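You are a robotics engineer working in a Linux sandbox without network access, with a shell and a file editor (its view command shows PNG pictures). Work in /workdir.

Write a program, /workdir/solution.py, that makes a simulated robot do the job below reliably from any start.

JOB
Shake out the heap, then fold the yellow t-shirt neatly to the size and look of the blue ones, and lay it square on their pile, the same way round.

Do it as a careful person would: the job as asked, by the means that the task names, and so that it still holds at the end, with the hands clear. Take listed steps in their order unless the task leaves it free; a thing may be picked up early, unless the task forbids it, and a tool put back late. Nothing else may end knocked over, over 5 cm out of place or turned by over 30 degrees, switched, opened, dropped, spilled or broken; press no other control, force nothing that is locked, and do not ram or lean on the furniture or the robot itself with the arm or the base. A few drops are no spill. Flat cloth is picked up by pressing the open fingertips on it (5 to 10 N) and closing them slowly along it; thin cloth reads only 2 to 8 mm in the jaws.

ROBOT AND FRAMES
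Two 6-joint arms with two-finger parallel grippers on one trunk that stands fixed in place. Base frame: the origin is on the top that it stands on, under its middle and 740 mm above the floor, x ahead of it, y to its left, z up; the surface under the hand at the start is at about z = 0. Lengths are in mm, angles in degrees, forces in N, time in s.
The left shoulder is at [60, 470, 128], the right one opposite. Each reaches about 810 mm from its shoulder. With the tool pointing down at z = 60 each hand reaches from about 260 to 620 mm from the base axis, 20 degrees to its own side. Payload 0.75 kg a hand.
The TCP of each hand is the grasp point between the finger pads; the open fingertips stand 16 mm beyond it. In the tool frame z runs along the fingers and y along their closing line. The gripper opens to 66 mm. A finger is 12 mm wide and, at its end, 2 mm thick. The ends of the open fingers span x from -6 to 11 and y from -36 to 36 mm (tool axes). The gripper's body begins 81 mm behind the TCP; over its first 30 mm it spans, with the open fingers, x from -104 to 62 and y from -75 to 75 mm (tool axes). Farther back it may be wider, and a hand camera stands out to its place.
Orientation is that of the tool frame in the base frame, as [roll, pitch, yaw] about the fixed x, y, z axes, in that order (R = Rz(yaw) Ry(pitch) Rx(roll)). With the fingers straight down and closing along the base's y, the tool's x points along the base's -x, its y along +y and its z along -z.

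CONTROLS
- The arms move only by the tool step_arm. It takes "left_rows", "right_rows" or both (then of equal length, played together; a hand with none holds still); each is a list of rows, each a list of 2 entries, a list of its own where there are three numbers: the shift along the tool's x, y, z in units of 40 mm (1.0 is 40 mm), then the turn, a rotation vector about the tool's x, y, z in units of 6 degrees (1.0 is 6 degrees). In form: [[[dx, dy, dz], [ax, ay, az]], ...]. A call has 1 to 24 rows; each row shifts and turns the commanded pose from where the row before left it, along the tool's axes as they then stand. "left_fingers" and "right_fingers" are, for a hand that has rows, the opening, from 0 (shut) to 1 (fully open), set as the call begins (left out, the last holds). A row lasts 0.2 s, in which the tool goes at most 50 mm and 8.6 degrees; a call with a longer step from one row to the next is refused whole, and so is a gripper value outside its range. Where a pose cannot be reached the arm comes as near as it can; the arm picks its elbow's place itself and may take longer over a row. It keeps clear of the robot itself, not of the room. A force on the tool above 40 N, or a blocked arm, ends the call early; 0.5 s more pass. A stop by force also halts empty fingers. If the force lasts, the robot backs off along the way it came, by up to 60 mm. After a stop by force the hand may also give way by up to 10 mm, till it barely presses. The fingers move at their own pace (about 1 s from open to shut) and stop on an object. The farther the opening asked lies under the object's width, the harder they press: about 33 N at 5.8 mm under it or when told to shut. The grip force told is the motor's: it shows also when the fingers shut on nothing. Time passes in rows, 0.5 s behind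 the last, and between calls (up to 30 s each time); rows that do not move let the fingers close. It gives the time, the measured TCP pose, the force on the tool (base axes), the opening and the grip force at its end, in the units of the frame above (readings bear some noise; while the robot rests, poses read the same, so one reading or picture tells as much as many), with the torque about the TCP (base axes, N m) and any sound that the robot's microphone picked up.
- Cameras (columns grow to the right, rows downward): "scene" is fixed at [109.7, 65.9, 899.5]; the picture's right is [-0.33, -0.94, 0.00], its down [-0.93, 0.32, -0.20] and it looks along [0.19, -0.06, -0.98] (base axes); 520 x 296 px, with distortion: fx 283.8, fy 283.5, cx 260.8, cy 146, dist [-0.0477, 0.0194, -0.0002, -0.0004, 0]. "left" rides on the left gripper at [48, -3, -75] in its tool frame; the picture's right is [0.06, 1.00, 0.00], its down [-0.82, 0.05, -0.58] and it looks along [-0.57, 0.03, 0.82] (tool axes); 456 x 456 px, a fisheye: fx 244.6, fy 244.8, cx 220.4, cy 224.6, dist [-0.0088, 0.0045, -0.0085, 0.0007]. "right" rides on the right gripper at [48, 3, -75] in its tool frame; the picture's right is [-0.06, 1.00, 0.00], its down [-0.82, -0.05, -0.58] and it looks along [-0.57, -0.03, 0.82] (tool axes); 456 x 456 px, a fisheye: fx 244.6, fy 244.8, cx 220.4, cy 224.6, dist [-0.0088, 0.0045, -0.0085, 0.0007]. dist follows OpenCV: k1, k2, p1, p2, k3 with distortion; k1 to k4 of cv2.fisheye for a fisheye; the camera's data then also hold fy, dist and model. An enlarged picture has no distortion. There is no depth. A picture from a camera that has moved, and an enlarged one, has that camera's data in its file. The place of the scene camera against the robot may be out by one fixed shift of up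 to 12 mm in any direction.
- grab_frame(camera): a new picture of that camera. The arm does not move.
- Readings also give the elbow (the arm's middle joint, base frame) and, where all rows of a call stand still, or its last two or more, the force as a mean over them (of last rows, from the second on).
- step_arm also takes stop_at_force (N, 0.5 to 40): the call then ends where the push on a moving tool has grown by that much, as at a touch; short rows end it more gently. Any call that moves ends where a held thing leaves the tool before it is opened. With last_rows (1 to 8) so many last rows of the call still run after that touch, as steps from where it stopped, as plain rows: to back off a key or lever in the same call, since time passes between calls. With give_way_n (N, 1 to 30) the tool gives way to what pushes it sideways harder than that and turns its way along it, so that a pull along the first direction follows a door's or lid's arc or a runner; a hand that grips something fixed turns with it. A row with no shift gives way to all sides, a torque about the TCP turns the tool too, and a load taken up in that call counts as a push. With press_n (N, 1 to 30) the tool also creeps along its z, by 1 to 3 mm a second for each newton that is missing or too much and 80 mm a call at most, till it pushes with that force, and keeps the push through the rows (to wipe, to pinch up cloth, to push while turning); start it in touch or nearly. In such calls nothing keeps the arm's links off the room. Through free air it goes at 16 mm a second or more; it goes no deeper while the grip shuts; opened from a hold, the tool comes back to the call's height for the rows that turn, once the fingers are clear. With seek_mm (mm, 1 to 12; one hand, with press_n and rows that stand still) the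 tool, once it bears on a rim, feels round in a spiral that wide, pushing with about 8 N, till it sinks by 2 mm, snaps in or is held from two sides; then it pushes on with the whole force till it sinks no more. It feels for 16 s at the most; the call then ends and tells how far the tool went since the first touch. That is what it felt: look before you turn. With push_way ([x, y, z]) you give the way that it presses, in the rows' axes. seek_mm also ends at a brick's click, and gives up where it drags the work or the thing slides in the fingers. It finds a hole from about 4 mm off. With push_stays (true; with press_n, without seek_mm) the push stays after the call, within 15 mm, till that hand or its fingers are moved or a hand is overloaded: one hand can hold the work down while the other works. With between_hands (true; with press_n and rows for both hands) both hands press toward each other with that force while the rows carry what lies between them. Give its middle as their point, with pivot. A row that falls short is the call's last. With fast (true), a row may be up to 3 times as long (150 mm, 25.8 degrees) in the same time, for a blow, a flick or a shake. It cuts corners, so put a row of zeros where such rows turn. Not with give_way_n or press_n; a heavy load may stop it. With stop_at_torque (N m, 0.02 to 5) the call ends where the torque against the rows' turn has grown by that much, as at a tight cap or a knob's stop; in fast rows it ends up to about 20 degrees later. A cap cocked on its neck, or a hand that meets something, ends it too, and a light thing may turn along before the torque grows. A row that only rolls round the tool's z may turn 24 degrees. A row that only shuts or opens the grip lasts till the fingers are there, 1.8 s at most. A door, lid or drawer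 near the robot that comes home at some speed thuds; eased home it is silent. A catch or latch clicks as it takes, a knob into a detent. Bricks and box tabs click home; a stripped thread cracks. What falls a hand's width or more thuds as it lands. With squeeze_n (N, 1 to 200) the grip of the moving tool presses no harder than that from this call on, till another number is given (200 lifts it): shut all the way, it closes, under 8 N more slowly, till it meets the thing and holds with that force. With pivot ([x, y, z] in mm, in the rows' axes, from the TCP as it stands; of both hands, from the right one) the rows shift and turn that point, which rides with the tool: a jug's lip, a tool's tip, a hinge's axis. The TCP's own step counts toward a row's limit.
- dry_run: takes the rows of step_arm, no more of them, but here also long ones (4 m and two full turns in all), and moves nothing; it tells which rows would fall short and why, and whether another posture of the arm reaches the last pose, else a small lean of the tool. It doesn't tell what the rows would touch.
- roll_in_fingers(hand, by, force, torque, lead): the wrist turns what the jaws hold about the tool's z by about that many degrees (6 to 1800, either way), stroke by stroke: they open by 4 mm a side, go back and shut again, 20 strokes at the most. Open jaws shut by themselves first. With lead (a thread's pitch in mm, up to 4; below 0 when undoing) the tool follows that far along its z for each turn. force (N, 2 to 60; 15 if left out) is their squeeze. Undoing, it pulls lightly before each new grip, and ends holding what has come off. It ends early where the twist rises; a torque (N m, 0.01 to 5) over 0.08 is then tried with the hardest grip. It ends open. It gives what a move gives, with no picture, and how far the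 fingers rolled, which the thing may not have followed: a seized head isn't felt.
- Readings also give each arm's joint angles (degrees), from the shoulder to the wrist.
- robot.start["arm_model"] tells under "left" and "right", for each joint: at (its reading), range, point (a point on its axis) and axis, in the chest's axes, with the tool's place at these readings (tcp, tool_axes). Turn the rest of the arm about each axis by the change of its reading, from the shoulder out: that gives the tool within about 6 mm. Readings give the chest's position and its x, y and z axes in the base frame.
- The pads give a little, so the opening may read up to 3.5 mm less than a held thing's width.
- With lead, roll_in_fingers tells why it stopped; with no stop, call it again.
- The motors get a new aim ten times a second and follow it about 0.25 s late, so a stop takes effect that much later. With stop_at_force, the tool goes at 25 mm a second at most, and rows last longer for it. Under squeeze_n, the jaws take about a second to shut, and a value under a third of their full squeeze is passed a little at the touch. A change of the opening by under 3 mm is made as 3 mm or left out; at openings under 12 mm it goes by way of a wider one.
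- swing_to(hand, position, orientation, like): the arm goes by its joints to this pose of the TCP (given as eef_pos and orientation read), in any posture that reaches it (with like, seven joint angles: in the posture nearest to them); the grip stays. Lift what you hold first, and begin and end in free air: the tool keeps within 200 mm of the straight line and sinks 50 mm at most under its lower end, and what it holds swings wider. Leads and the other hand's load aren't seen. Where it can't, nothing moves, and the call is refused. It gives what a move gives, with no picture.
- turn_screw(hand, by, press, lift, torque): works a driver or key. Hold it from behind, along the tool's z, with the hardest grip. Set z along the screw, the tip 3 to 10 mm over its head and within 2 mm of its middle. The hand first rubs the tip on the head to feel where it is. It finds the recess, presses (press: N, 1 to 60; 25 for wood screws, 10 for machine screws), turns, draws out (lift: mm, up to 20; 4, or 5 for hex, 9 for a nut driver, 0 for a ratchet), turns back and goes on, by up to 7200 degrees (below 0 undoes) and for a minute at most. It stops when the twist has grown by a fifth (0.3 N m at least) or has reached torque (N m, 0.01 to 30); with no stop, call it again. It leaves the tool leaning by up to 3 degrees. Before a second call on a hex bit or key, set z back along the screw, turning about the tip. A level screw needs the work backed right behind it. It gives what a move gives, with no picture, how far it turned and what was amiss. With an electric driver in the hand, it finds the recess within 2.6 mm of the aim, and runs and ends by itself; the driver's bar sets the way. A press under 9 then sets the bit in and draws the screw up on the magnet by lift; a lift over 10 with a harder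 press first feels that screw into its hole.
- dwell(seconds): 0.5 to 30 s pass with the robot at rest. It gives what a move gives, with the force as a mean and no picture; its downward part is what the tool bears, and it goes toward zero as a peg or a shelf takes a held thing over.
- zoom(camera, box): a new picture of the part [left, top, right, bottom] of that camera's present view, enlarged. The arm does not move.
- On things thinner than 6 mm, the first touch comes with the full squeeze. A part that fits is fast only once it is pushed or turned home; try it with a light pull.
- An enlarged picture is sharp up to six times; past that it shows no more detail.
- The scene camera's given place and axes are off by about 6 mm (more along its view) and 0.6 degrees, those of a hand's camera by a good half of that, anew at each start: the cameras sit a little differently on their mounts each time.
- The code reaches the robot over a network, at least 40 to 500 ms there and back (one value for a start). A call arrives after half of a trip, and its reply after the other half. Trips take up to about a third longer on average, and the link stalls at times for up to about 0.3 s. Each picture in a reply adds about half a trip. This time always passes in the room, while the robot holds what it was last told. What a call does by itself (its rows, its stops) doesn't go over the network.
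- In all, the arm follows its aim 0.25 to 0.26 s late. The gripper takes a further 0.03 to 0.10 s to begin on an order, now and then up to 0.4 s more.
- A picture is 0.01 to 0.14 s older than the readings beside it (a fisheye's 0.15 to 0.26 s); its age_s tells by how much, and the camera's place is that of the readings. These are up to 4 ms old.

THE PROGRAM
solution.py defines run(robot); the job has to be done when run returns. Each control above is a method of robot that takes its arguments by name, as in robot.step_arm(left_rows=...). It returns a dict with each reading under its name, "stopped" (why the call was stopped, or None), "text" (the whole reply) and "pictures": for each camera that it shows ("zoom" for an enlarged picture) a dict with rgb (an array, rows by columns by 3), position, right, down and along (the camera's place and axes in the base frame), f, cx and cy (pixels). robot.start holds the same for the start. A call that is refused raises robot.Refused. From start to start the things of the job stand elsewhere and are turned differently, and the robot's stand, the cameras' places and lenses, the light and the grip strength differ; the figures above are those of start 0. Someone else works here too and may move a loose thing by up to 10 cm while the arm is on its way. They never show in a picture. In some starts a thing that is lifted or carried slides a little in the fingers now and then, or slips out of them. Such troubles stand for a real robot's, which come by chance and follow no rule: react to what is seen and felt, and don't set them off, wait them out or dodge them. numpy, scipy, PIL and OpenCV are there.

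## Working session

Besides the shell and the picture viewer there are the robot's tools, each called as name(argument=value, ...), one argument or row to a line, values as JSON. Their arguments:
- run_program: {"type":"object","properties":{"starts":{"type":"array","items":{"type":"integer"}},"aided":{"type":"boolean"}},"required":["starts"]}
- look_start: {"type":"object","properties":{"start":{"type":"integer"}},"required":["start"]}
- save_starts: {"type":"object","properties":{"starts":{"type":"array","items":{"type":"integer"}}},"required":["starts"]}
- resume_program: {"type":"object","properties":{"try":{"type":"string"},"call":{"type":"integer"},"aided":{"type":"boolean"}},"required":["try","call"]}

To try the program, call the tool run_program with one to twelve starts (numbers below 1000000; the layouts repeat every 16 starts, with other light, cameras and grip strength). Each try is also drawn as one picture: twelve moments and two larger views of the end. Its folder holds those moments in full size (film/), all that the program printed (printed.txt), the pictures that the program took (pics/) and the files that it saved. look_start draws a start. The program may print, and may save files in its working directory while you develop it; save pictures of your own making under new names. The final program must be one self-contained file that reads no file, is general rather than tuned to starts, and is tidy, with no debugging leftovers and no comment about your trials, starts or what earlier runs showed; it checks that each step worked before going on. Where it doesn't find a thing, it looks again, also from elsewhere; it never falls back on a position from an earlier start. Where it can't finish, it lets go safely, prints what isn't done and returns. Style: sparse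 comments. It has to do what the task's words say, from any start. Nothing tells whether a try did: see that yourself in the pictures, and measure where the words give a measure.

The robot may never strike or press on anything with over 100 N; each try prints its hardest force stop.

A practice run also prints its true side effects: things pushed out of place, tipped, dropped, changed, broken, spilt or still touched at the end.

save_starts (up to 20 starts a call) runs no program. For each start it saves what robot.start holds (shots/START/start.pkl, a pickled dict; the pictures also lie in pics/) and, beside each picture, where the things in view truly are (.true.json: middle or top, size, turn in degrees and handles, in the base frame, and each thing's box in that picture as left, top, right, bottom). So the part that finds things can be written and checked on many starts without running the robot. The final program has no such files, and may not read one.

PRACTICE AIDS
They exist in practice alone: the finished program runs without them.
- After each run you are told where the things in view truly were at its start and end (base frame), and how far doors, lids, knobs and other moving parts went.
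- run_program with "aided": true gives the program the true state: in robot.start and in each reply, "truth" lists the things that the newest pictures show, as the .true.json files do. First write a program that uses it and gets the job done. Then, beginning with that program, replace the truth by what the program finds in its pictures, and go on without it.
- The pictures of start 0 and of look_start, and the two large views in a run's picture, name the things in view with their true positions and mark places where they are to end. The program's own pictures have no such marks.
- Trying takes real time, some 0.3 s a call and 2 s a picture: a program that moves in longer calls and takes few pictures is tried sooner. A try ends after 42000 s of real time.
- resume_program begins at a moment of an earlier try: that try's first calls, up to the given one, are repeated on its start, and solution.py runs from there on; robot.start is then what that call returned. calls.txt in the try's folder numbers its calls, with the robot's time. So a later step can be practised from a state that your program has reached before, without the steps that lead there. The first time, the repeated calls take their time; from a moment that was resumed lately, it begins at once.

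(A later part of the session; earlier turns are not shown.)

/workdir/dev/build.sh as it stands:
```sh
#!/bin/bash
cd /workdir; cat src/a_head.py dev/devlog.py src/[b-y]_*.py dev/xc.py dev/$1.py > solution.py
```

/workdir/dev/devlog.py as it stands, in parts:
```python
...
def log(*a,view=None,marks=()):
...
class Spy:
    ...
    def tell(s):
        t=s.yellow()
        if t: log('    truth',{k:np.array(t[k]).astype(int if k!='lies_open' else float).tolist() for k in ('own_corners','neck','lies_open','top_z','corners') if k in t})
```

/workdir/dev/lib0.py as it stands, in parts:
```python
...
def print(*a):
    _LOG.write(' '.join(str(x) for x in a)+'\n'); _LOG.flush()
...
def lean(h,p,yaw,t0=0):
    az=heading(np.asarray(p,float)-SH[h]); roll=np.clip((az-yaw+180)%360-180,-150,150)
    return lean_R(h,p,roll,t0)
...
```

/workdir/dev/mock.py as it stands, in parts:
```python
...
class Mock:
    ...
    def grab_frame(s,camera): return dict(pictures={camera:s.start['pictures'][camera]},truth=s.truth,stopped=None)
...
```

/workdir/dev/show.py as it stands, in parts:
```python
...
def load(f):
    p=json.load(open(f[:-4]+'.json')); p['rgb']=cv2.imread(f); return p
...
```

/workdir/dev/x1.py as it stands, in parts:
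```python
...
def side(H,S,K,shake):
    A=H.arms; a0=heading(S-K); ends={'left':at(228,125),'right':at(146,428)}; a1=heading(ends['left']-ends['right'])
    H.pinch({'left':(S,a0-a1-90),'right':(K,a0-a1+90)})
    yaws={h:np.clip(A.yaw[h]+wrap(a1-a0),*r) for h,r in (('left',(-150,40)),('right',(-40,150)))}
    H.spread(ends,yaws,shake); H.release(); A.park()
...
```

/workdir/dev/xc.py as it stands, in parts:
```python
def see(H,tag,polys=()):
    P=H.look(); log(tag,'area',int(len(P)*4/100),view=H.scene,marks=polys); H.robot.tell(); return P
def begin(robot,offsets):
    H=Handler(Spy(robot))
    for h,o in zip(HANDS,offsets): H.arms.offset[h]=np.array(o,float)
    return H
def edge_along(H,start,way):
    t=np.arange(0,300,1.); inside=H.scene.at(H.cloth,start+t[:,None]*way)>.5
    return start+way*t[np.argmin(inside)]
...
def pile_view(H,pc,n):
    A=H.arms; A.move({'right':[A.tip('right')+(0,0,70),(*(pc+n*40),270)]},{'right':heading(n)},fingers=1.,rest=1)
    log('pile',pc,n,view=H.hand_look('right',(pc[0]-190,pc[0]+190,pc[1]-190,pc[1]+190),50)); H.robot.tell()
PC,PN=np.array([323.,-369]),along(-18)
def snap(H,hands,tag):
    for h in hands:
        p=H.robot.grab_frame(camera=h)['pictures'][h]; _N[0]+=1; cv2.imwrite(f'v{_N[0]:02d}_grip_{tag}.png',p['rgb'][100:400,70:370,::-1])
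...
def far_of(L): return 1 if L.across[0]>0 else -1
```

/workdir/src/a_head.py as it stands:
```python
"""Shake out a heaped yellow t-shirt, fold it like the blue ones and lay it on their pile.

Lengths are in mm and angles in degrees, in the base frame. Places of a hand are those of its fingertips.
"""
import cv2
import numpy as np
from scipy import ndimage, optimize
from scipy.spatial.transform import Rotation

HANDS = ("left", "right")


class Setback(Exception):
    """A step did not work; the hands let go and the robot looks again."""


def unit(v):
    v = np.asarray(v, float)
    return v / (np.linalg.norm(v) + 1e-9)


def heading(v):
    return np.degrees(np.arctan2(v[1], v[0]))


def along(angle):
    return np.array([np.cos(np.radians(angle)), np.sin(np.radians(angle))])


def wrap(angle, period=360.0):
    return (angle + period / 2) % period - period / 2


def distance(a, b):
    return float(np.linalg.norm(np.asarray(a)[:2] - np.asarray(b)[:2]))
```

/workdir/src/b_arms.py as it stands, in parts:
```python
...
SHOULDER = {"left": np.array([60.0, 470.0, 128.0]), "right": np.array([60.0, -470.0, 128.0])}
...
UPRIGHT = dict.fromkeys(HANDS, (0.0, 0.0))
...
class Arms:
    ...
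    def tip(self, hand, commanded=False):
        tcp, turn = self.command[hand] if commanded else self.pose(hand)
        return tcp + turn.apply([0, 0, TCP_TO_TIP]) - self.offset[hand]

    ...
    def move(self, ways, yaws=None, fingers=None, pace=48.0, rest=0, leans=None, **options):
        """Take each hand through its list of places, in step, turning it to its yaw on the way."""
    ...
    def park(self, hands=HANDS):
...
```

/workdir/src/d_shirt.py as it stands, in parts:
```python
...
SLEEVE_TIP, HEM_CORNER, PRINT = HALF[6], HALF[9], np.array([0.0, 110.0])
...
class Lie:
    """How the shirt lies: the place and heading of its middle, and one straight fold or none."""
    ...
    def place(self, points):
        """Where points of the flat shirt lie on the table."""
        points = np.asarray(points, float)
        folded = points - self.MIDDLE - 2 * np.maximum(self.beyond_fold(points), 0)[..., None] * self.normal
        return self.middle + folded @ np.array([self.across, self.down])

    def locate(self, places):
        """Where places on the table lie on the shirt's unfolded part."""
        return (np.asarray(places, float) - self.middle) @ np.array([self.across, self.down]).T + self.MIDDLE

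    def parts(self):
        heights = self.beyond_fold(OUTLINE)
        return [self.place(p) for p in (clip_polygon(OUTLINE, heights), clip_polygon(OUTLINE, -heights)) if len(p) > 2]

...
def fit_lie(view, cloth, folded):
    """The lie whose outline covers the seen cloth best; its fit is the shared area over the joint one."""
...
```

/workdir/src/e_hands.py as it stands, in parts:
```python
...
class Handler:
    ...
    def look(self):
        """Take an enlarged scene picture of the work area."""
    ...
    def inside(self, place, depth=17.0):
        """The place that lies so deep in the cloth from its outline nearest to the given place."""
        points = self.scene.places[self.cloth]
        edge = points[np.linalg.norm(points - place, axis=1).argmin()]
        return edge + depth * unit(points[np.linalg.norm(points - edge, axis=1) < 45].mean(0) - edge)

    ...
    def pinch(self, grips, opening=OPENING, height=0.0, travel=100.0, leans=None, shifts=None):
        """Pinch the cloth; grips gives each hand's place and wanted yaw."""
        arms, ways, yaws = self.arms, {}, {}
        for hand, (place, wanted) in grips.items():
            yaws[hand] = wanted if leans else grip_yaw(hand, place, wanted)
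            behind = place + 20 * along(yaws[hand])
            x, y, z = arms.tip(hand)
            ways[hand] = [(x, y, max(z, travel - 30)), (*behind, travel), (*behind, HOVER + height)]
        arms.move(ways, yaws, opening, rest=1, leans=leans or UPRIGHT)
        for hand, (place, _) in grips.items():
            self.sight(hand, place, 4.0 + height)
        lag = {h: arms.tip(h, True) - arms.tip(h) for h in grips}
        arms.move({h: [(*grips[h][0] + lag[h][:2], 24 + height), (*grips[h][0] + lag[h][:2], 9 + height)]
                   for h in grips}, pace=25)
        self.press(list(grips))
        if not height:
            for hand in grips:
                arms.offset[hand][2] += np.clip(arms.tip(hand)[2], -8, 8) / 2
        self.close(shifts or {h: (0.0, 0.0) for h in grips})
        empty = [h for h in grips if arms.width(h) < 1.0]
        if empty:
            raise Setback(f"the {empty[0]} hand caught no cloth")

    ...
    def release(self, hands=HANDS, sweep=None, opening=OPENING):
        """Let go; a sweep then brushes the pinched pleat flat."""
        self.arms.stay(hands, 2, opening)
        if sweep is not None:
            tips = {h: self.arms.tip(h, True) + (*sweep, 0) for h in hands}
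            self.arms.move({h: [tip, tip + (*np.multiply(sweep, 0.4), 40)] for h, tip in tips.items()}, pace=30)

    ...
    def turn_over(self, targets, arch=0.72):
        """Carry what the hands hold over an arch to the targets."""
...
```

View /workdir/tmp/m.png

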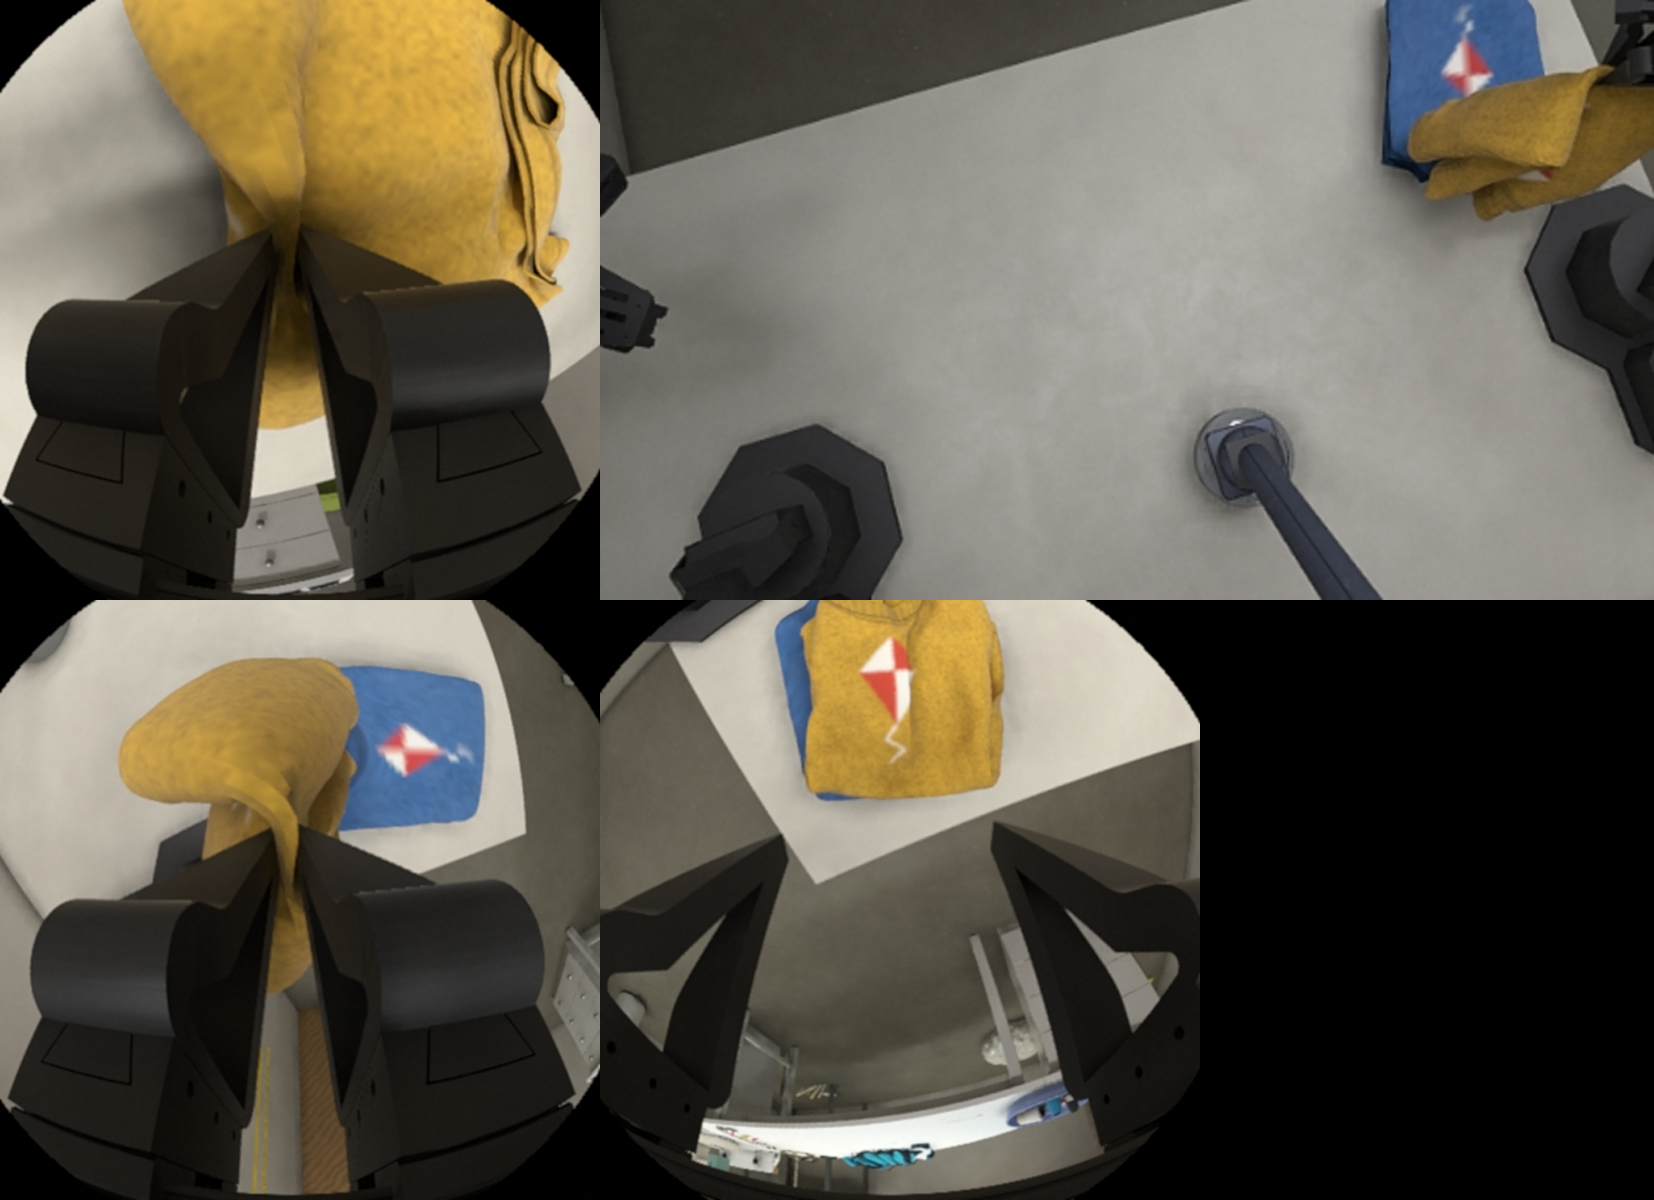

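```bash
cd /workdir; cat > tmp/piles.py <<'E'
import json,numpy as np,sys
sys.path.insert(0,'/workdir'); exec(open('/workdir/src/a_head.py').read()); exec(open('/workdir/src/b_arms.py').read())
PILES={}
for s in range(16):
    for k in (s,s+16,s+32,s+48):
        try: T=json.load(open(f'/workdir/shots/{k}/pics/000_scene.true.json'))['things']
        except Exception: continue
        B=[t for t in T if 'blue' in t['name']]
        if B:
            p=max(B,key=lambda t:t['centre'][2]); PILES[s]=(np.array(p['centre'][:2]),p['yaw']-90,p['centre'][2],len(B)); break
if __name__=='__main__':
  for s,(c,a,z,nb) in PILES.items():
    n=along(a); l=along(a+90); S=SHOULDER['left'][:2]; R=SHOULDER['right'][:2]
    fl=c+n*100+l*75; fr=c+n*100-l*75; nl=c-n*130+l*75; nr=c-n*130-l*75
    dg=unit(fr-c); need=next(t for t in range(0,500) if distance(fl-dg*t,S)<785 or t==499)
    print(s,c.round(),round(a),z,nb,'far-left',round(distance(fl,S)),'near-left',round(distance(nl,S)),'near-right r',round(distance(nr,R)),'diag drag',need)
E
python3 tmp/piles.py
```

```text
0 [ 310. -349.] 3 31.0 2 far-left 816 near-left 760 near-right r 130 diag drag 37
1 [ 339. -425.] -9 31.0 2 far-left 923 near-left 817 near-right r 139 diag drag 148
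2 [ 305. -359.] 25 31.0 2 far-left 780 near-left 822 near-right r 159 diag drag 0
3 [ 325. -299.] 21 31.0 2 far-left 741 near-left 755 near-right r 179 diag drag 0
4 [ 308. -346.] 27 31.0 2 far-left 766 near-left 814 near-right r 166 diag drag 0
5 [ 330. -344.] -5 31.0 2 far-left 837 near-left 743 near-right r 148 diag drag 57
6 [ 305. -332.] -24 31.0 2 far-left 857 near-left 698 near-right r 155 diag drag 72
7 [ 304. -425.] 10 31.0 2 far-left 869 near-left 850 near-right r 139 diag drag 116
8 [ 268. -294.] 33 31.0 2 far-left 694 near-left 774 near-right r 146 diag drag 0
9 [ 307. -360.] -4 31.0 2 far-left 840 near-left 756 near-right r 121 diag drag 61
10 [ 283. -318.] 28 31.0 2 far-left 729 near-left 786 near-right r 146 diag drag 0
11 [ 316. -422.] -11 31.0 2 far-left 915 near-left 806 near-right r 114 diag drag 139
12 [ 323. -369.] -18 31.0 2 far-left 885 near-left 745 near-right r 136 diag drag 102
13 [ 273. -326.] 3 31.0 2 far-left 780 near-left 732 near-right r 107 diag drag 0
14 [ 325. -353.] -2 31.0 2 far-left 837 near-left 756 near-right r 140 diag drag 58
15 [ 254. -301.] -4 31.0 2 far-left 764 near-left 691 near-right r 119 diag drag 0
```

```bash
cd /workdir; python3 - <<'E'
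import re
p='src/e_hands.py'; s=open(p).read()
s=s.replace('''(*grips[h][0] + lag[h][:2], 9 + height)]''','''(*grips[h][0] + lag[h][:2], 9 + height / 4)]''')
open(p,'w').write(s)
E
cat > dev/x7.py <<'E'
def flap_lie(H,tag):
    H.look(); L=fit_lie(H.scene,H.cloth,True); log(tag,L.values.round(1),round(L.fit,3),view=H.scene,marks=L.parts()); H.robot.tell(); return L
def side_fold(H,L,W=186):
    A=H.arms; sg=far_of(L); u=L.across*sg; v=L.down; a=heading(u); m=-.61*u+.79*v
    near=[-sg*L.locate(edge_along(H,L.place([0,t]),-u))[0] for t in (70,400)]; E=np.clip(W-np.array(near),80,106); log('near',near,E)
    p0,p1=(L.middle+u*e+v*(t-220) for e,t in zip(E,(70,400))); nn=along(heading(p1-p0)+90); nn=nn*np.sign(nn@u)
    t=H.inside(L.place(SLEEVE_TIP*(sg,1)),0); S=edge_along(H,t-24*(.79*u+.61*v)+m*20,-m)+m*2; K=edge_along(H,L.place([sg*100,420]),u)-u*2
    sh={'left':m*14,'right':-u*14}
    H.pinch({'left':(S,heading(m)+90),'right':(K,a+90)},opening=.45,shifts=sh)
    to=lambda p:p-nn*(2*((p-p0)@nn)-6)
    H.turn_over({'left':to(S+sh['left']),'right':to(K+sh['right'])},arch=.85); H.release(sweep=-u*25,opening=.35); A.park(); see(H,'side')
def hem_fold(H,L,T=128):
    A=H.arms; v=L.down; sg=far_of(L); u=L.across*sg; q=L.locate(H.scene.places[H.cloth]); top=q[:,1].min()
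    lo,hi=np.percentile(sg*q[q[:,1]>370,0],[1,99]); log('strip',[np.percentile(q[abs(q[:,1]-t)<20,0],[1,99]).round() for t in (60,220,400)],top,q[:,1].max())
    mid=np.median(sg*q[q[:,1]<200,0]); G={}; sh={}
    for h,w,k in (('left',hi,1),('right',lo,-1)):
        p=edge_along(H,L.place([sg*(w-k*25),350]),v)-v*20; G[h]=edge_along(H,p,u*k)-u*k*10; sh[h]=-u*k*18
    a=heading(v); H.pinch({'left':(G['left'],a+8),'right':(G['right'],a+180-4)},opening=.58,leans={'left':v*24-u*8,'right':-v*20+u*8},shifts=sh,height=3)
    half=distance(G['left'],G['right'])/2-18
    H.turn_over({h:L.place([sg*(mid+k*half),top+T]) for h,k in zip(HANDS,(1,-1))},arch=1.05); H.look(); log('held',view=H.scene)
    H.release(opening=.4,sweep=-v*20); A.move({h:[A.tip(h)+(0,0,40)] for h in HANDS}); A.move({'left':[(330,380,150)],'right':[(190,20,150)]}); A.park(); see(H,'half')
def carry(H,L,pc,n,g=80):
    A=H.arms; v=L.down; u=L.across*far_of(L); q=L.locate(H.scene.places[H.cloth]); log('pack',np.percentile(q[:,0],[1,99]),q[:,1].min(),q[:,1].max())
    end=q[:,1].max(); side=np.percentile(far_of(L)*q[abs(q[:,1]-end+35)<15,0],[1,99]); w=(side[1]-side[0])/2-20
    G={h:edge_along(H,L.place([far_of(L)*(side.mean()+k*w),end-60]),v)-v*12 for h,k in zip(HANDS,(-1,1))}
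    a=heading(u); H.pinch({h:(G[h],a) for h in HANDS},opening=.8,height=10,leans={'left':u*26-v*4,'right':-u*8-v*12},shifts={h:-v*26 for h in HANDS}); snap(H,HANDS,'fold')
    c=(G['left']+G['right'])/2-v*26; w-=3
    def both(stations): return {h:[(*(p+along(t+90)*k*w),z) for p,t,z in stations] for h,k in zip(HANDS,(1,-1))}
    def leans(t): return {'left':along(t-90)*30,'right':along(t+90)*6}
    t0,t1=heading(-v),heading(n); t1=t0+wrap(t1-t0); final=pc+n*g; d1=along(t1-42)
    s1=next(s for s in range(0,300,5) if distance(final-d1*s+along(t1+90)*w+A.offset['left'][:2],SHOULDER['left'])<775); E2=final-d1*s1; d0=along(t1-22); S=E2-d0*250
    log('plan',s1,E2,S)
    A.move(both([(c-v*25,t0,80),(c-v*70,t0,170),(c-v*90,t0,245)]),leans=leans(t0),pace=40); H.robot.grab_frame(camera='scene')
    c=c-v*90; A.move(both([(c+(S-c)*k+(70*np.sin(np.pi*k),0),t0+(t1-t0)*k,250) for k in np.linspace(0,1,8)[1:]]),{h:t1-90 for h in HANDS},leans=leans(t1),pace=36,rest=2)
    H.look(); log('hang',view=H.scene); snap(H,HANDS,'hang')
    A.move(both([(E2-d0*s,t1,z) for s,z in ((215,205),(150,150),(70,98),(0,66))]),pace=30)
    if s1:
        H.release(['left'],opening=.45); A.move({'left':[A.tip('left',True)+(-10,45,35),(300,50,200)]},leans=UPRIGHT); H.look(); log('handover',view=H.scene)
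        A.move({'right':[(*(final-along(t1+90)*w),62)]},pace=24); H.release(['right'],sweep=n*25,opening=.45)
    else:
        H.release(sweep=n*25,opening=.45); A.move({'left':[A.tip('left',True)+(-10,45,35),(300,50,200)]},leans=UPRIGHT)
    A.lean['right']=np.zeros(2); pile_view(H,pc,n); A.park(); H.robot.grab_frame(camera='scene')
def run(robot):
    H=begin(robot,[(0,3,3.9),(9,-5,2.6)]); A=H.arms
    L=flap_lie(H,'one'); side_fold(H,L); L=Lie(*L.values[:3]); hem_fold(H,L); carry(H,L,PC,PN)
E
dev/build.sh x7; python3 dev/mock.py 12 20:12:1 20:12:6 20:12:6 20:12:11 2>&1 | tail -30; grep -v '^  \[' tmp/mock_start12/log.txt | cut -c1-200; tail -22 tmp/mock_start12/log.txt | cut -c1-200
```

```text
MOCK unreachable 22 right 1 [320. 161.  14.] {'D': 609, 'az': 64, 'q2': 73, 'q4': 11, 'q5': 13, 'q6': 74, 'q7': 64}
MOCK unreachable 22 right 2 [320. 161.  14.] {'D': 609, 'az': 64, 'q2': 73, 'q4': 11, 'q5': 13, 'q6': 74, 'q7': 64}
MOCK unreachable 22 right 3 [320. 161.  14.] {'D': 609, 'az': 64, 'q2': 73, 'q4': 11, 'q5': 13, 'q6': 74, 'q7': 64}
MOCK unreachable 23 right 0 [318. 169.  47.] {'D': 604, 'az': 65, 'q2': 65, 'q4': 21, 'q5': 13, 'q6': 66, 'q7': 63}
MOCK unreachable 23 right 1 [317. 178.  79.] {'D': 601, 'az': 65, 'q2': 60, 'q4': 27, 'q5': 13, 'q6': 61, 'q7': 63}
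mock done 32 calls 67 s; cpu 1.0
<v01> one [230.7  49.3 268.7  -0.5  93.1] 0.968
    truth {'own_corners': [[387, -171, 2], [188, -162, 14], [282, 175, 12], [482, 168, 3]], 'neck': [244, 260, 2], 'lies_open': 0.78, 'top_z': 20, 'corners': [[482, 168, 3], [147, 251, 4], [127, -159,
near [np.float64(98.00000000000004), np.float64(99.99999999999993)] [88. 86.]
<v02> sight left [464. 170.] [40. 16.] 0.596 [0.  3.  3.9]
<v03> sight right [ 381. -154.] [ -6. -22.] 0.937 [ 9.  -5.   2.6]
<v04> side area 756
    truth {'own_corners': [[283, -178, 9], [194, -164, 14], [281, 168, 10], [211, 165, 26]], 'neck': [250, 258, 2], 'lies_open': 0.51, 'top_z': 37, 'corners': [[326, -171, 14], [302, 271, 2], [154, 24
strip [array([-72.,  90.]), array([-82.,  88.]), array([-95.,  92.])] 3.8602852611150524 452.28527749444237
<v05> sight left [ 314. -163.] [36.  0.] 0.806 [0. 3. 2.]
<v06> sight right [ 142. -151.] [ -2. -20.] 0.977 [15.  17.   1.3]
<v07> held
<v08> half area 358
    truth {'own_corners': [[275, 266, 38], [204, 229, 35], [283, 199, 7], [218, 206, 21]], 'neck': [253, 287, 2], 'lies_open': 0.24, 'top_z': 50, 'corners': [[321, 99, 12], [323, 283, 25], [161, 282, 
pack [-90.61076608  90.82556494] -26.02743810854892 179.69708281326075
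<v09> sight left [162. 104.] [-24.   0.] 0.526 [0. 3. 2.]
<v10> sight right [302. 105.] [ 30. -38.] 0.324 [17.  37.   1.3]
plan 105 [ 346.5845213  -302.78869215] [ 155.07341052 -142.09178973]
<v13> hang
<v16> handover
<v17> pile [ 323. -369.] [ 0.95105652 -0.30901699]
    truth {'own_corners': [[220, 96, 1], [228, 24, 1], [126, -32, 1], [301, 72, 1]], 'neck': [202, -67, 5], 'lies_open': 0.21, 'top_z': 111, 'corners': [[324, 88, 4], [275, 118, 4], [107, -31, 8], [18
pack [-90.61076608  90.82556494] -26.02743810854892 179.69708281326075
  [28 t=39.1 +0] 16r  L[175 106  60] F[0 0 0] w52.800000000000004 g0.1 R[339 134  59] F[0 0 0] w52.800000000000004 g0.0 
<v09> sight left [162. 104.] [-24.   0.] 0.526 [0. 3. 2.]
<v10> sight right [302. 105.] [ 30. -38.] 0.324 [17.  37.   1.3]
  [31 t=40.4 +0] 3r  L[155 106  28] F[0 0 0] w52.800000000000004 g0.1 R[319 135  27] F[0 0 0] w52.800000000000004 g0.0 
  [32 t=41.9 +0] 4r P L[155 106  16] F[ 0  0 11] w52.800000000000004 g0.1 R[319 135  16] F[ 0  0 11] w52.800000000000004 g0.0 
  [33 t=43.4 +0] 4r  L[155 132  14] F[0 0 0] w3.5 g0.1 R[320 161  14] F[0 0 0] w3.5 g0.0 
plan 105 [ 346.5845213  -302.78869215] [ 155.07341052 -142.09178973]
  [36 t=45.7 +0] 8r  L[159 225 261] F[0 0 0] w3.5 g0.1 R[314 241 250] F[0 0 0] w3.5 g0.0 
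  [38 t=50.4 +0] 20r  L[178 -68 266] F[0 0 0] w3.5 g0.1 R[ 151 -170  267] F[0 0 0] w3.5 g0.0 
<v13> hang
  [42 t=53.3 +0] 11r  L[ 366 -222   75] F[0 0 0] w3.5 g0.1 R[ 342 -331   83] F[0 0 0] w3.5 g0.0 
  [43 t=54.4 +0] 2r  L[ 366 -222   75] F[0 0 0] w29.7 g0.1 
  [44 t=57.1 +0] 10r  L[300  53 218] F[0 0 0] w29.7 g0.1 
<v16> handover
  [46 t=58.8 +0] 5r  R[ 395 -422   79] F[0 0 0] w3.5 g0.0 
  [47 t=59.9 +0] 2r  R[ 395 -422   79] F[0 0 0] w29.7 g0.0 
  [48 t=61.2 +0] 3r  R[ 428 -433  119] F[0 0 0] w29.7 g0.0 
  [49 t=64.3 +0] 12r  R[ 378 -344  287] F[0 0 0] w66.0 g0.0 
<v17> pile [ 323. -369.] [ 0.95105652 -0.30901699]
    truth {'own_corners': [[220, 96, 1], [228, 24, 1], [126, -32, 1], [301, 72, 1]], 'neck': [202, -67, 5], 'lies_open': 0.21, 'top_z': 111, 'corners': [[324, 88, 4], [275, 118, 4], [107, -31, 8], [18
  [51 t=67.0 +0] 10r  L[270 503 188] F[0 0 0] w29.7 g0.1 R[ 287 -463  227] F[0 0 0] w66.0 g0.0 
```

resume_program(
  try="runs/018_start12",
  call=110,
  aided=true,
)

```text
start 12: the program ran to its end; ended at 320 s after 54 calls; force stops 0; side effects: none; picture: runs/021_start12/film.png
truly, at the start (base frame, mm): yellow t-shirt middle [224.0, 17.0, 32.0], its own corners (two of the hem, then the upper outer ends) [[220.0, 96.0, 1.0], [228.0, 24.0, 1.0], [126.0, -32.0, 1.0], [301.0, 72.0, 1.0]], the middle of its top edge [202.0, -67.0, 5.0], 21% lying open; folded blue t-shirt middle [323.0, -369.0, 31.0], turned 72.0 degrees; folded blue t-shirt middle [313.0, -370.0, 10.0], turned 69.0 degrees
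truly, at the end (base frame, mm): yellow t-shirt middle [362.0, -355.0, 40.0], its own corners (two of the hem, then the upper outer ends) [[293.0, -355.0, 21.0], [365.0, -245.0, 18.0], [296.0, -350.0, 62.0], [329.0, -327.0, 15.0]], the middle of its top edge [246.0, -320.0, 11.0], 24% lying open; folded blue t-shirt middle [379.0, -458.0, 31.0], turned 62.0 degrees; folded blue t-shirt middle [369.0, -460.0, 10.0], turned 60.0 degrees
```

```bash
cd /workdir; cut -c1-220 runs/021_start12/log.txt; python3 dev/vs.py 21 all '^(?!.*sight)' 400
```

```text
<v01> one [ 2.313e+02  4.920e+01  2.688e+02 -2.000e-01  9.370e+01] 0.968
    truth {'own_corners': [[387, -171, 2], [188, -162, 14], [282, 175, 12], [482, 168, 3]], 'neck': [244, 260, 2], 'lies_open': 0.78, 'top_z': 20, 'corners': [[482, 168, 3], [147, 251, 4], [127, -159, 5], [387, -171, 2]]
near [np.float64(98.00000000000004), np.float64(100.99999999999993)] [88. 85.]
  [3 t=230.7 +3] 11r  L[482 162  56] F[0 0 2] w29.6 g0.1 R[ 396 -146   56] F[1 1 2] w30.0 g0.0 
<v02> sight left [466. 169.] [-2.  2.] 0.993 [0.  3.  3.9]
<v03> sight right [ 381. -154.] [2. 2.] 0.978 [ 9.  -5.   2.6]
  [6 t=233.3 +5] 2r  L[468 172  22] F[ 6 -5 -1] w29.6 g0.1 R[ 385 -158   27] F[3 4 0] w30.0 g0.2 
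  [7 t=235.0 +21] 4r P L[470 170  20] F[ 3 -2  5] w29.6 g0.0 R[ 386 -157   20] F[0 1 3] w30.0 g0.1 
  [8 t=236.5 +22] 3r P L[471 169  20] F[ 4 -2 10] w29.6 g0.0 R[ 387 -156   19] F[-1  0  9] w30.1 g0.3 
  [9 t=238.2 +27] 4r  L[467 164  19] F[ 4 -1  5] w1.9 g32.8 R[ 381 -157   18] F[ 7  4 10] w2.1 g33.9 
  [10 t=241.5 +45] 12r  L[195 170  35] F[ 0 -1  3] w1.9 g33.3 R[ 274 -160   31] F[0 1 2] w2.1 g33.0 
  [11 t=243.1 +23] 2r  L[195 170  33] F[ 1 -1  1] w22.9 g0.1 R[ 274 -160   30] F[ 0 -1  2] w23.1 g0.0 
  [12 t=244.6 +14] 3r  L[158 177  64] F[ 0  1 -3] w22.9 g0.0 R[ 237 -166   60] F[ 0  0 -4] w23.1 g0.1 
  [13 t=247.3 +5] 9r  L[269 501 186] F[-2 -2 -3] w22.9 g0.1 R[ 278 -508  218] F[-3  0 -3] w23.1 g0.0 
<v04> side area 717
    truth {'own_corners': [[252, -169, 12], [197, -163, 14], [273, 176, 11], [197, 164, 30]], 'neck': [234, 261, 2], 'lies_open': 0.49, 'top_z': 33, 'corners': [[314, -162, 13], [283, 278, 2], [138, 246, 5], [136, -161, 
strip [array([-57., 104.]), array([-69.,  93.]), array([-80.,  91.])] -1.738211272685703 444.88195487150335
  [15 t=252.4 +4] 18r  L[ 303 -161   42] F[-6 11  0] w38.0 g0.1 R[ 154 -148   51] F[1 1 2] w38.1 g0.0 
<v05> sight left [ 301. -156.] [-2.  4.] 0.971 [2.  1.  3.7]
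<v06> sight right [ 144. -151.] [-6.  0.] 0.992 [ 7.  -7.   2.7]
  [18 t=254.9 +5] 2r  L[ 306 -155   26] F[-1  0  6] w38.0 g0.6 R[ 152 -162   24] F[-1  0  3] w38.1 g0.1 
  [19 t=256.6 +13] 4r P L[ 307 -156   26] F[-5 12  9] w37.8 g0.0 R[ 153 -161   18] F[-1 -3  8] w38.1 g0.3 
  [20 t=258.1 +11] 3r P L[ 307 -156   26] F[-6 13  7] w37.8 g0.1 R[ 153 -161   17] F[-3 -5 10] w38.2 g0.2 
  [21 t=259.8 +17] 4r  L[ 296 -158   27] F[ 4 -8  9] w3.9 g33.0 R[ 168 -158   18] F[-4 -3 11] w3.7 g32.7 
  [22 t=263.5 +42] 14r  L[285 143  34] F[1 0 6] w3.9 g32.7 R[170 129  28] F[-1 -9  5] w3.7 g33.7 
<v07> held
  [24 t=265.6 +29] 2r  L[287 144  33] F[1 0 5] w26.6 g0.2 R[167 131  26] F[-1 -7  3] w26.5 g0.1 
  [25 t=267.1 +19] 3r  L[280 176  61] F[ 0  0 -4] w26.8 g0.0 R[170 155  60] F[ -2 -14   0] w26.7 g0.1 
  [26 t=268.3 +10] 1r  L[278 178  88] F[ 0  0 -2] w26.8 g0.0 R[171 150  67] F[ 0  1 -4] w26.7 g0.0 
  [27 t=270.2 +7] 5r  L[336 383 159] F[-2  0 -2] w26.8 g0.1 R[202  10 154] F[1 8 1] w26.7 g0.1 
  [28 t=273.5 +2] 12r  L[276 494 183] F[ 4 -1  1] w26.8 g0.1 R[ 280 -507  222] F[-4  1 -2] w26.7 g0.0 
<v08> half area 377
    truth {'own_corners': [[254, 163, 53], [198, 154, 48], [269, 197, 7], [207, 198, 30]], 'neck': [240, 285, 2], 'lies_open': 0.26, 'top_z': 55, 'corners': [[296, 68, 22], [293, 297, 2], [143, 275, 5], [132, 71, 14]]}
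pack [-67.9184108  101.04673109] -21.945561304695303 211.95128769269536
  [30 t=277.9 +3] 15r  L[164  72  54] F[0 0 2] w52.8 g0.1 R[319  58  54] F[-3 -4  1] w52.7 g0.1 
<v09> sight left [148.  74.] [ 8. -8.] 0.98 [ 4.  -3.   3.7]
<v10> sight right [282.  72.] [14.  0.] 0.97 [13.  -7.   2.7]
  [33 t=280.5 +13] 3r  L[139  78  24] F[0 0 3] w52.8 g0.1 R[286  61  21] F[ 1  2 10] w53.4 g2.1 
  [34 t=282.2 +32] 4r P L[140  77  22] F[-1  1  8] w53.1 g0.9 R[286  61  21] F[2 1 8] w53.4 g1.7 
  [35 t=283.9 +38] 4r  L[141  98  23] F[-1 -6 11] w5.4 g32.9 R[289  87  18] F[ -5 -12   3] w5.9 g33.4 
plan 100 [ 349.0845213  -307.11881917] [ 157.57341052 -146.42191675]
  [38 t=287.4 +48] 7r  L[145 197 251] F[ 1  0 -3] w5.2 g32.7 R[279 169 236] F[ 6 14  3] w5.5 g33.0 
  [40 t=292.4 +56] 18r  L[178 -71 254] F[-2  8 -2] w5.0 g33.1 R[ 135 -213  261] F[3 5 2] w5.1 g33.3 
<v13> hang
  [44 t=297.5 +49] 12r  L[ 360 -223   64] F[ 1 -2  1] w4.8 g33.1 R[ 320 -372   77] F[-4  0  1] w5.1 g32.4 
  [45 t=299.1 +27] 2r  L[ 363 -221   62] F[ 2 -1  2] w29.8 g0.0 
  [46 t=302.1 +46] 10r  L[300  52 202] F[ 4 -9  2] w29.8 g0.1 
<v16> handover
  [48 t=304.7 +42] 5r  R[ 374 -457   71] F[-4  2  0] w5.1 g32.7 
  [49 t=310.8 +113] 2r  R[ 374 -459   70] F[-4  1  0] w30.1 g0.0 
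  [50 t=312.3 +16] 3r  R[ 406 -469  104] F[ 0  0 -4] w30.1 g0.1 
  [51 t=315.6 +10] 12r  R[ 358 -392  277] F[-1  0 -3] w66.0 g0.1 
<v17> pile [ 323. -369.] [ 0.95105652 -0.30901699]
    truth {'own_corners': [[293, -355, 21], [365, -245, 18], [296, -350, 62], [329, -327, 15]], 'neck': [246, -320, 11], 'lies_open': 0.24, 'top_z': 84, 'corners': [[467, -344, 32], [296, -236, 19], [245, -353, 15], [405
  [53 t=319.0 +2] 10r  L[262 506 185] F[4 0 2] w29.8 g0.0 R[ 270 -507  220] F[4 0 2] w66.0 g0.0 
(1206, 1972, 3)
```

View /workdir/tmp/m.png

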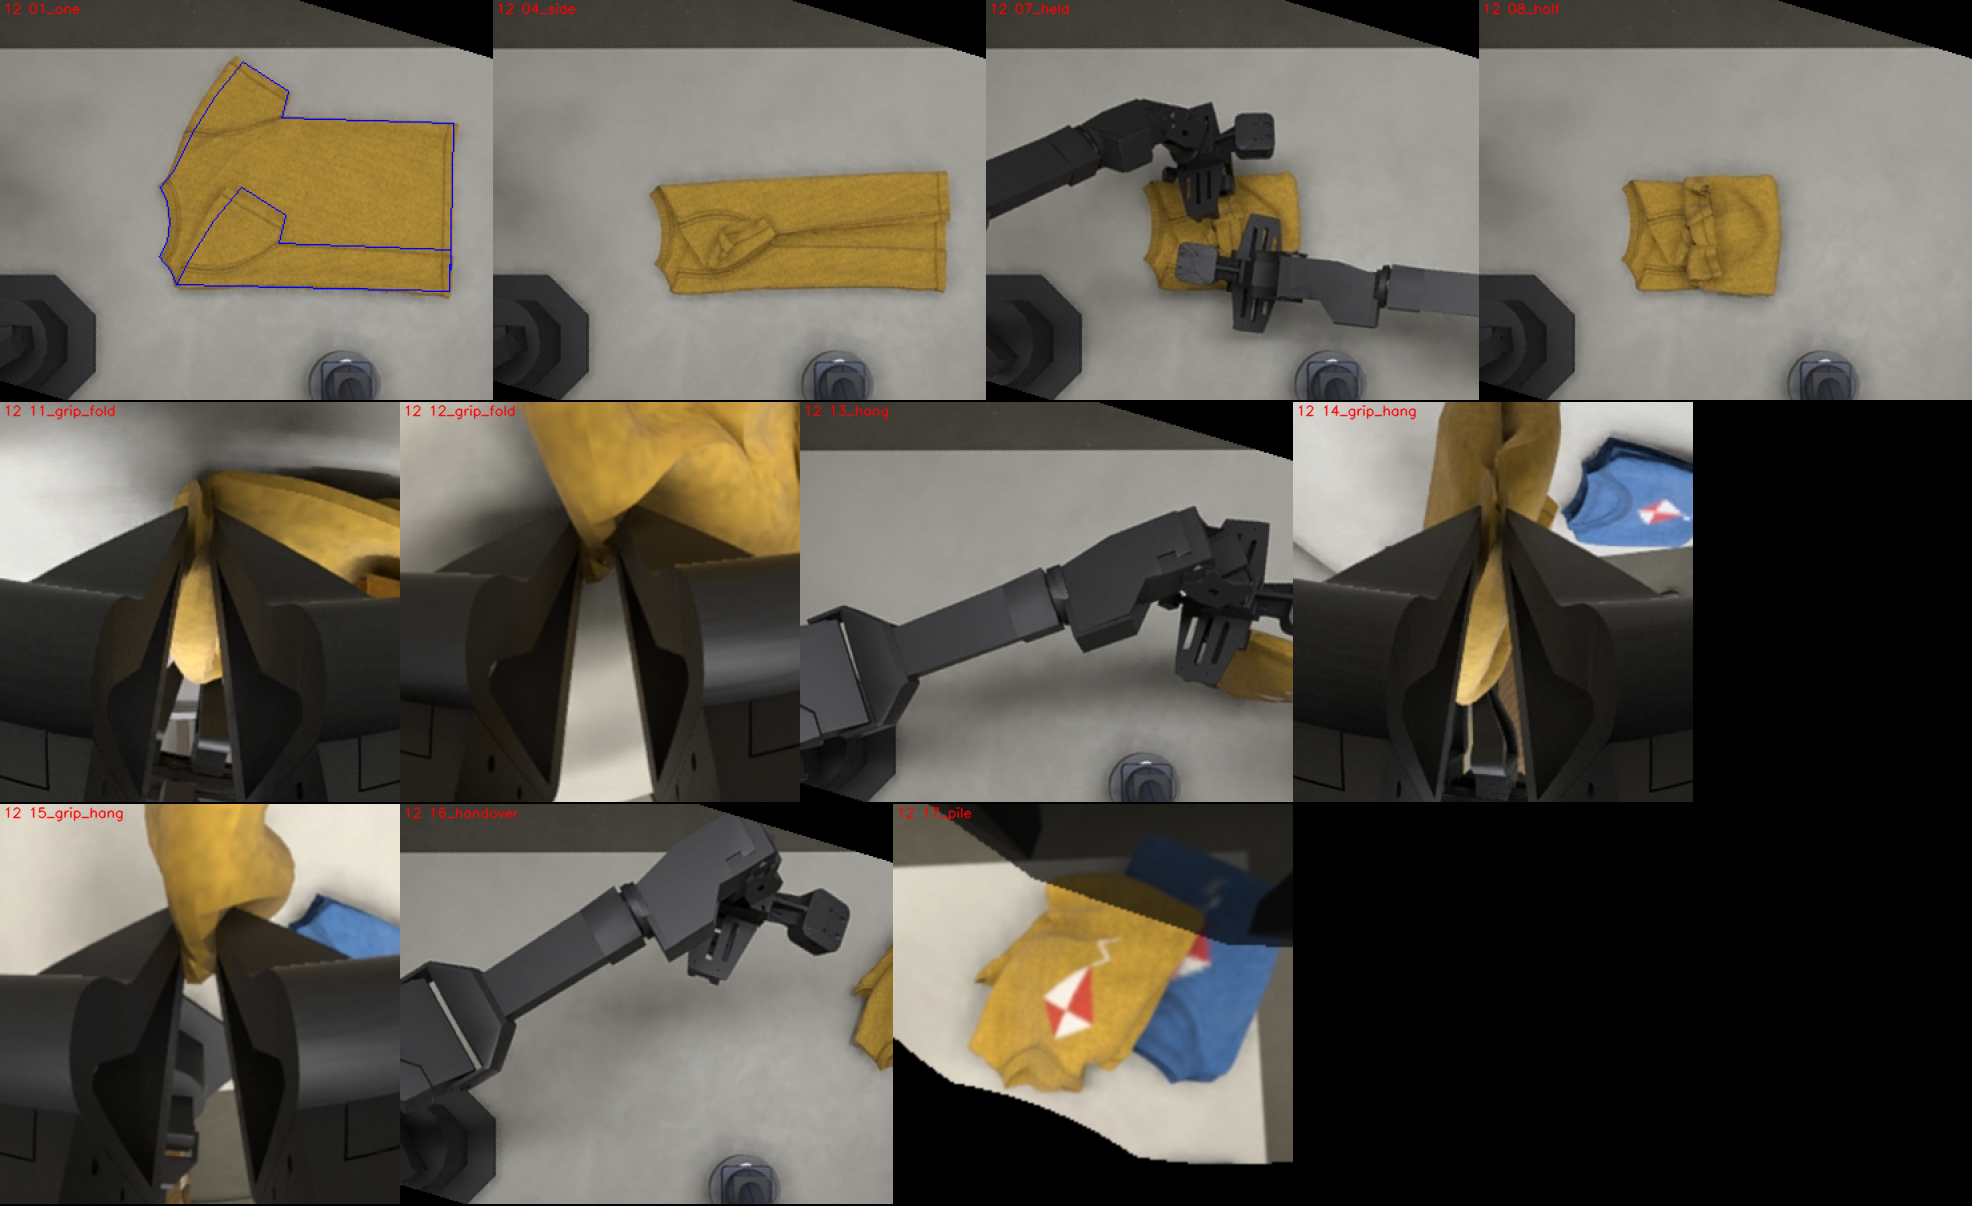

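```bash
cd /workdir; python3 - <<'E'
import pickle,numpy as np,cv2
R=pickle.load(open('runs/021_start12/rec.pkl','rb'))
for r in R[-12:]:
    print(r['n'],r['name'],r['k'].get('camera'),[(t['name'][:11],np.round(t['centre']).tolist(),t.get('yaw')) for t in (r['truth'] or [])])
E
```

```text
29 zoom scene [('yellow t-sh', [222.0, 159.0, 14.0], None), ('folded blue', [323.0, -369.0, 31.0], 72.0), ('folded blue', [313.0, -370.0, 10.0], 69.0)]
31 grab_frame left [('yellow t-sh', [222.0, 159.0, 14.0], None), ('folded blue', [323.0, -369.0, 31.0], 72.0), ('folded blue', [313.0, -370.0, 10.0], 69.0)]
32 grab_frame right [('yellow t-sh', [222.0, 159.0, 14.0], None), ('folded blue', [323.0, -369.0, 31.0], 72.0), ('folded blue', [313.0, -370.0, 10.0], 69.0)]
36 grab_frame left [('yellow t-sh', [219.0, 163.0, 14.0], None)]
37 grab_frame right [('yellow t-sh', [219.0, 163.0, 14.0], None)]
39 grab_frame scene [('yellow t-sh', [221.0, 201.0, 157.0], None)]
41 zoom scene [('yellow t-sh', [149.0, -149.0, 162.0], None), ('folded blue', [323.0, -369.0, 31.0], 72.0), ('folded blue', [313.0, -370.0, 10.0], 69.0)]
42 grab_frame left [('yellow t-sh', [149.0, -149.0, 162.0], None), ('folded blue', [323.0, -369.0, 31.0], 72.0), ('folded blue', [313.0, -370.0, 10.0], 69.0)]
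43 grab_frame right [('yellow t-sh', [149.0, -149.0, 162.0], None), ('folded blue', [323.0, -369.0, 31.0], 72.0), ('folded blue', [313.0, -370.0, 10.0], 69.0)]
47 zoom scene [('yellow t-sh', [293.0, -274.0, 44.0], None), ('folded blue', [328.0, -374.0, 31.0], 70.0), ('folded blue', [318.0, -376.0, 10.0], 68.0)]
52 grab_frame right [('yellow t-sh', [362.0, -355.0, 40.0], None), ('folded blue', [379.0, -458.0, 31.0], 62.0), ('folded blue', [369.0, -460.0, 10.0], 60.0)]
54 grab_frame scene [('yellow t-sh', [362.0, -355.0, 40.0], None), ('folded blue', [379.0, -458.0, 31.0], 62.0), ('folded blue', [369.0, -460.0, 10.0], 60.0)]
```

View /workdir/runs/021_start12/film.png

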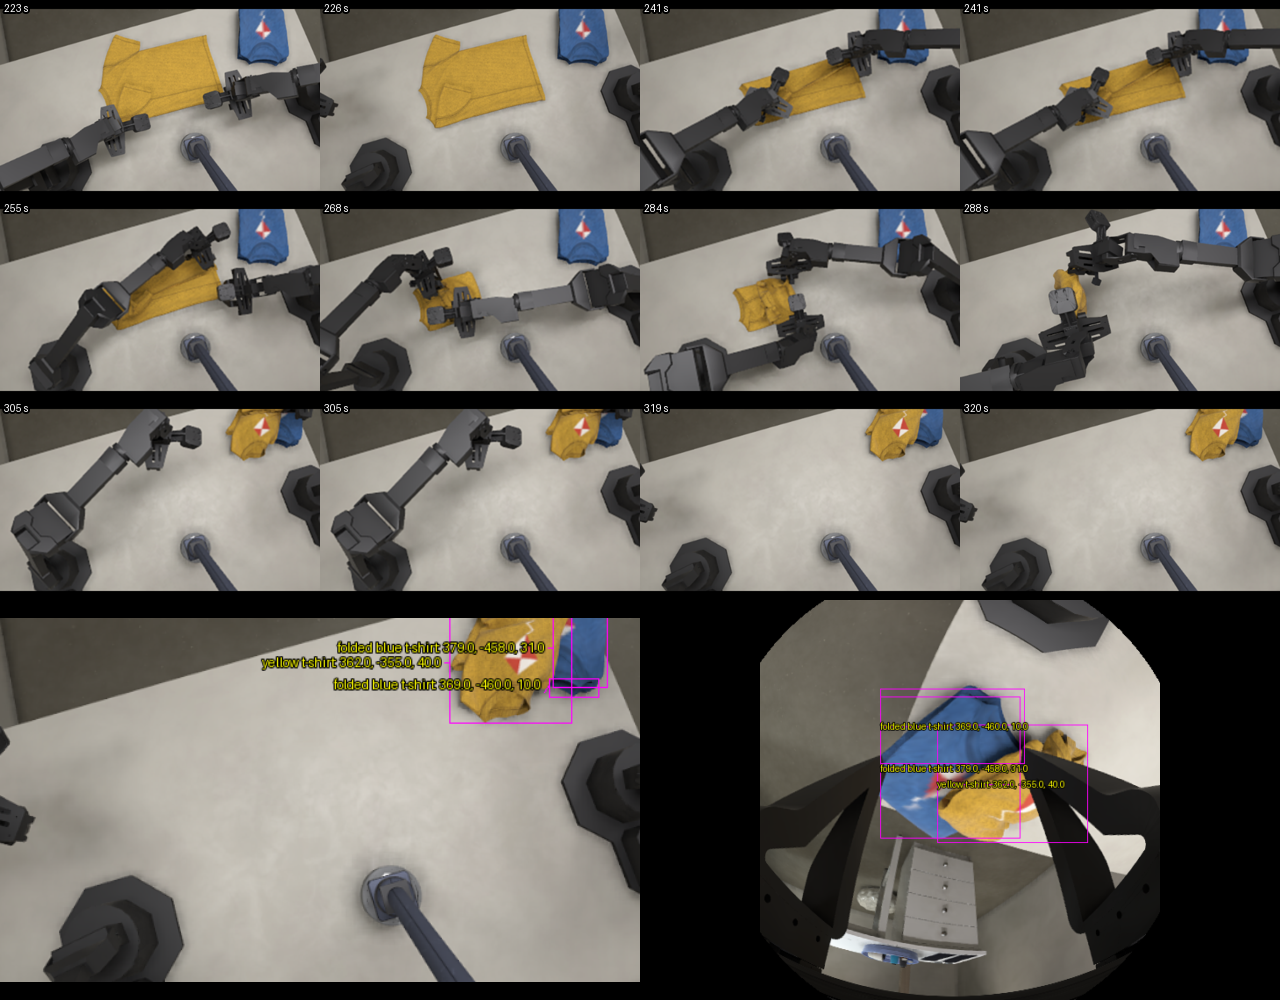

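```bash
cd /workdir; ls runs/021_start12/pics/*.png | tail -12; python3 - <<'E'
import pickle,numpy as np,cv2
R=pickle.load(open('runs/021_start12/rec.pkl','rb'))
g={r['n']:r for r in R}
for n in (13+1,29,36,39,41,47,52):
    if n in g:
        t=[t for t in g[n]['truth'] if 'yellow' in t['name']][0]; print(n,np.round(t['own_corners']).tolist(),np.round(t['neck']).tolist())
def im(n,crop=None,h=560):
    a=g[n]['pic']['rgb'][...,::-1]
    if crop: a=a[crop[1]:crop[3],crop[0]:crop[2]]
    return cv2.resize(a,(int(a.shape[1]*h/a.shape[0]),h),interpolation=cv2.INTER_CUBIC)
print(g[29]['pic']['rgb'].shape)
a=np.hstack([im(42,(80,0,400,260)),im(43,(80,0,400,260)),im(52,(60,0,400,260))]); 
z=g[29]['pic']['rgb']; H,W=z.shape[:2]
b=np.hstack([im(29,(int(W*.15),int(H*.3),int(W*.65),int(H*.85))),im(54,(330,0,520,130))])
W=max(a.shape[1],b.shape[1]); cv2.imwrite('tmp/m.png',np.vstack([np.pad(x,((0,0),(0,W-x.shape[1]),(0,0))) for x in (a,b)]))
E
```

```text
runs/021_start12/pics/173_zoom.png
runs/021_start12/pics/175_left.png
runs/021_start12/pics/176_right.png
runs/021_start12/pics/181_left.png
runs/021_start12/pics/182_right.png
runs/021_start12/pics/184_scene.png
runs/021_start12/pics/186_zoom.png
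runs/021_start12/pics/187_left.png
runs/021_start12/pics/188_right.png
runs/021_start12/pics/192_zoom.png
runs/021_start12/pics/198_right.png
runs/021_start12/pics/200_scene.png
14 [[252.0, -169.0, 12.0], [197.0, -163.0, 14.0], [273.0, 176.0, 11.0], [197.0, 164.0, 30.0]] [234.0, 261.0, 2.0]
29 [[254.0, 163.0, 53.0], [198.0, 154.0, 48.0], [269.0, 197.0, 7.0], [207.0, 198.0, 30.0]] [240.0, 285.0, 2.0]
36 [[250.0, 164.0, 52.0], [196.0, 157.0, 48.0], [268.0, 197.0, 7.0], [204.0, 199.0, 29.0]] [240.0, 286.0, 2.0]
39 [[282.0, 237.0, 96.0], [170.0, 223.0, 73.0], [268.0, 200.0, 118.0], [215.0, 220.0, 106.0]] [247.0, 204.0, 26.0]
41 [[170.0, -199.0, 94.0], [186.0, -96.0, 65.0], [128.0, -186.0, 121.0], [158.0, -149.0, 110.0]] [132.0, -181.0, 33.0]
47 [[229.0, -284.0, 21.0], [286.0, -165.0, 16.0], [232.0, -282.0, 62.0], [261.0, -251.0, 16.0]] [177.0, -256.0, 13.0]
52 [[293.0, -355.0, 21.0], [365.0, -245.0, 18.0], [296.0, -350.0, 62.0], [329.0, -327.0, 15.0]] [246.0, -320.0, 11.0]
(295, 520, 3)
```

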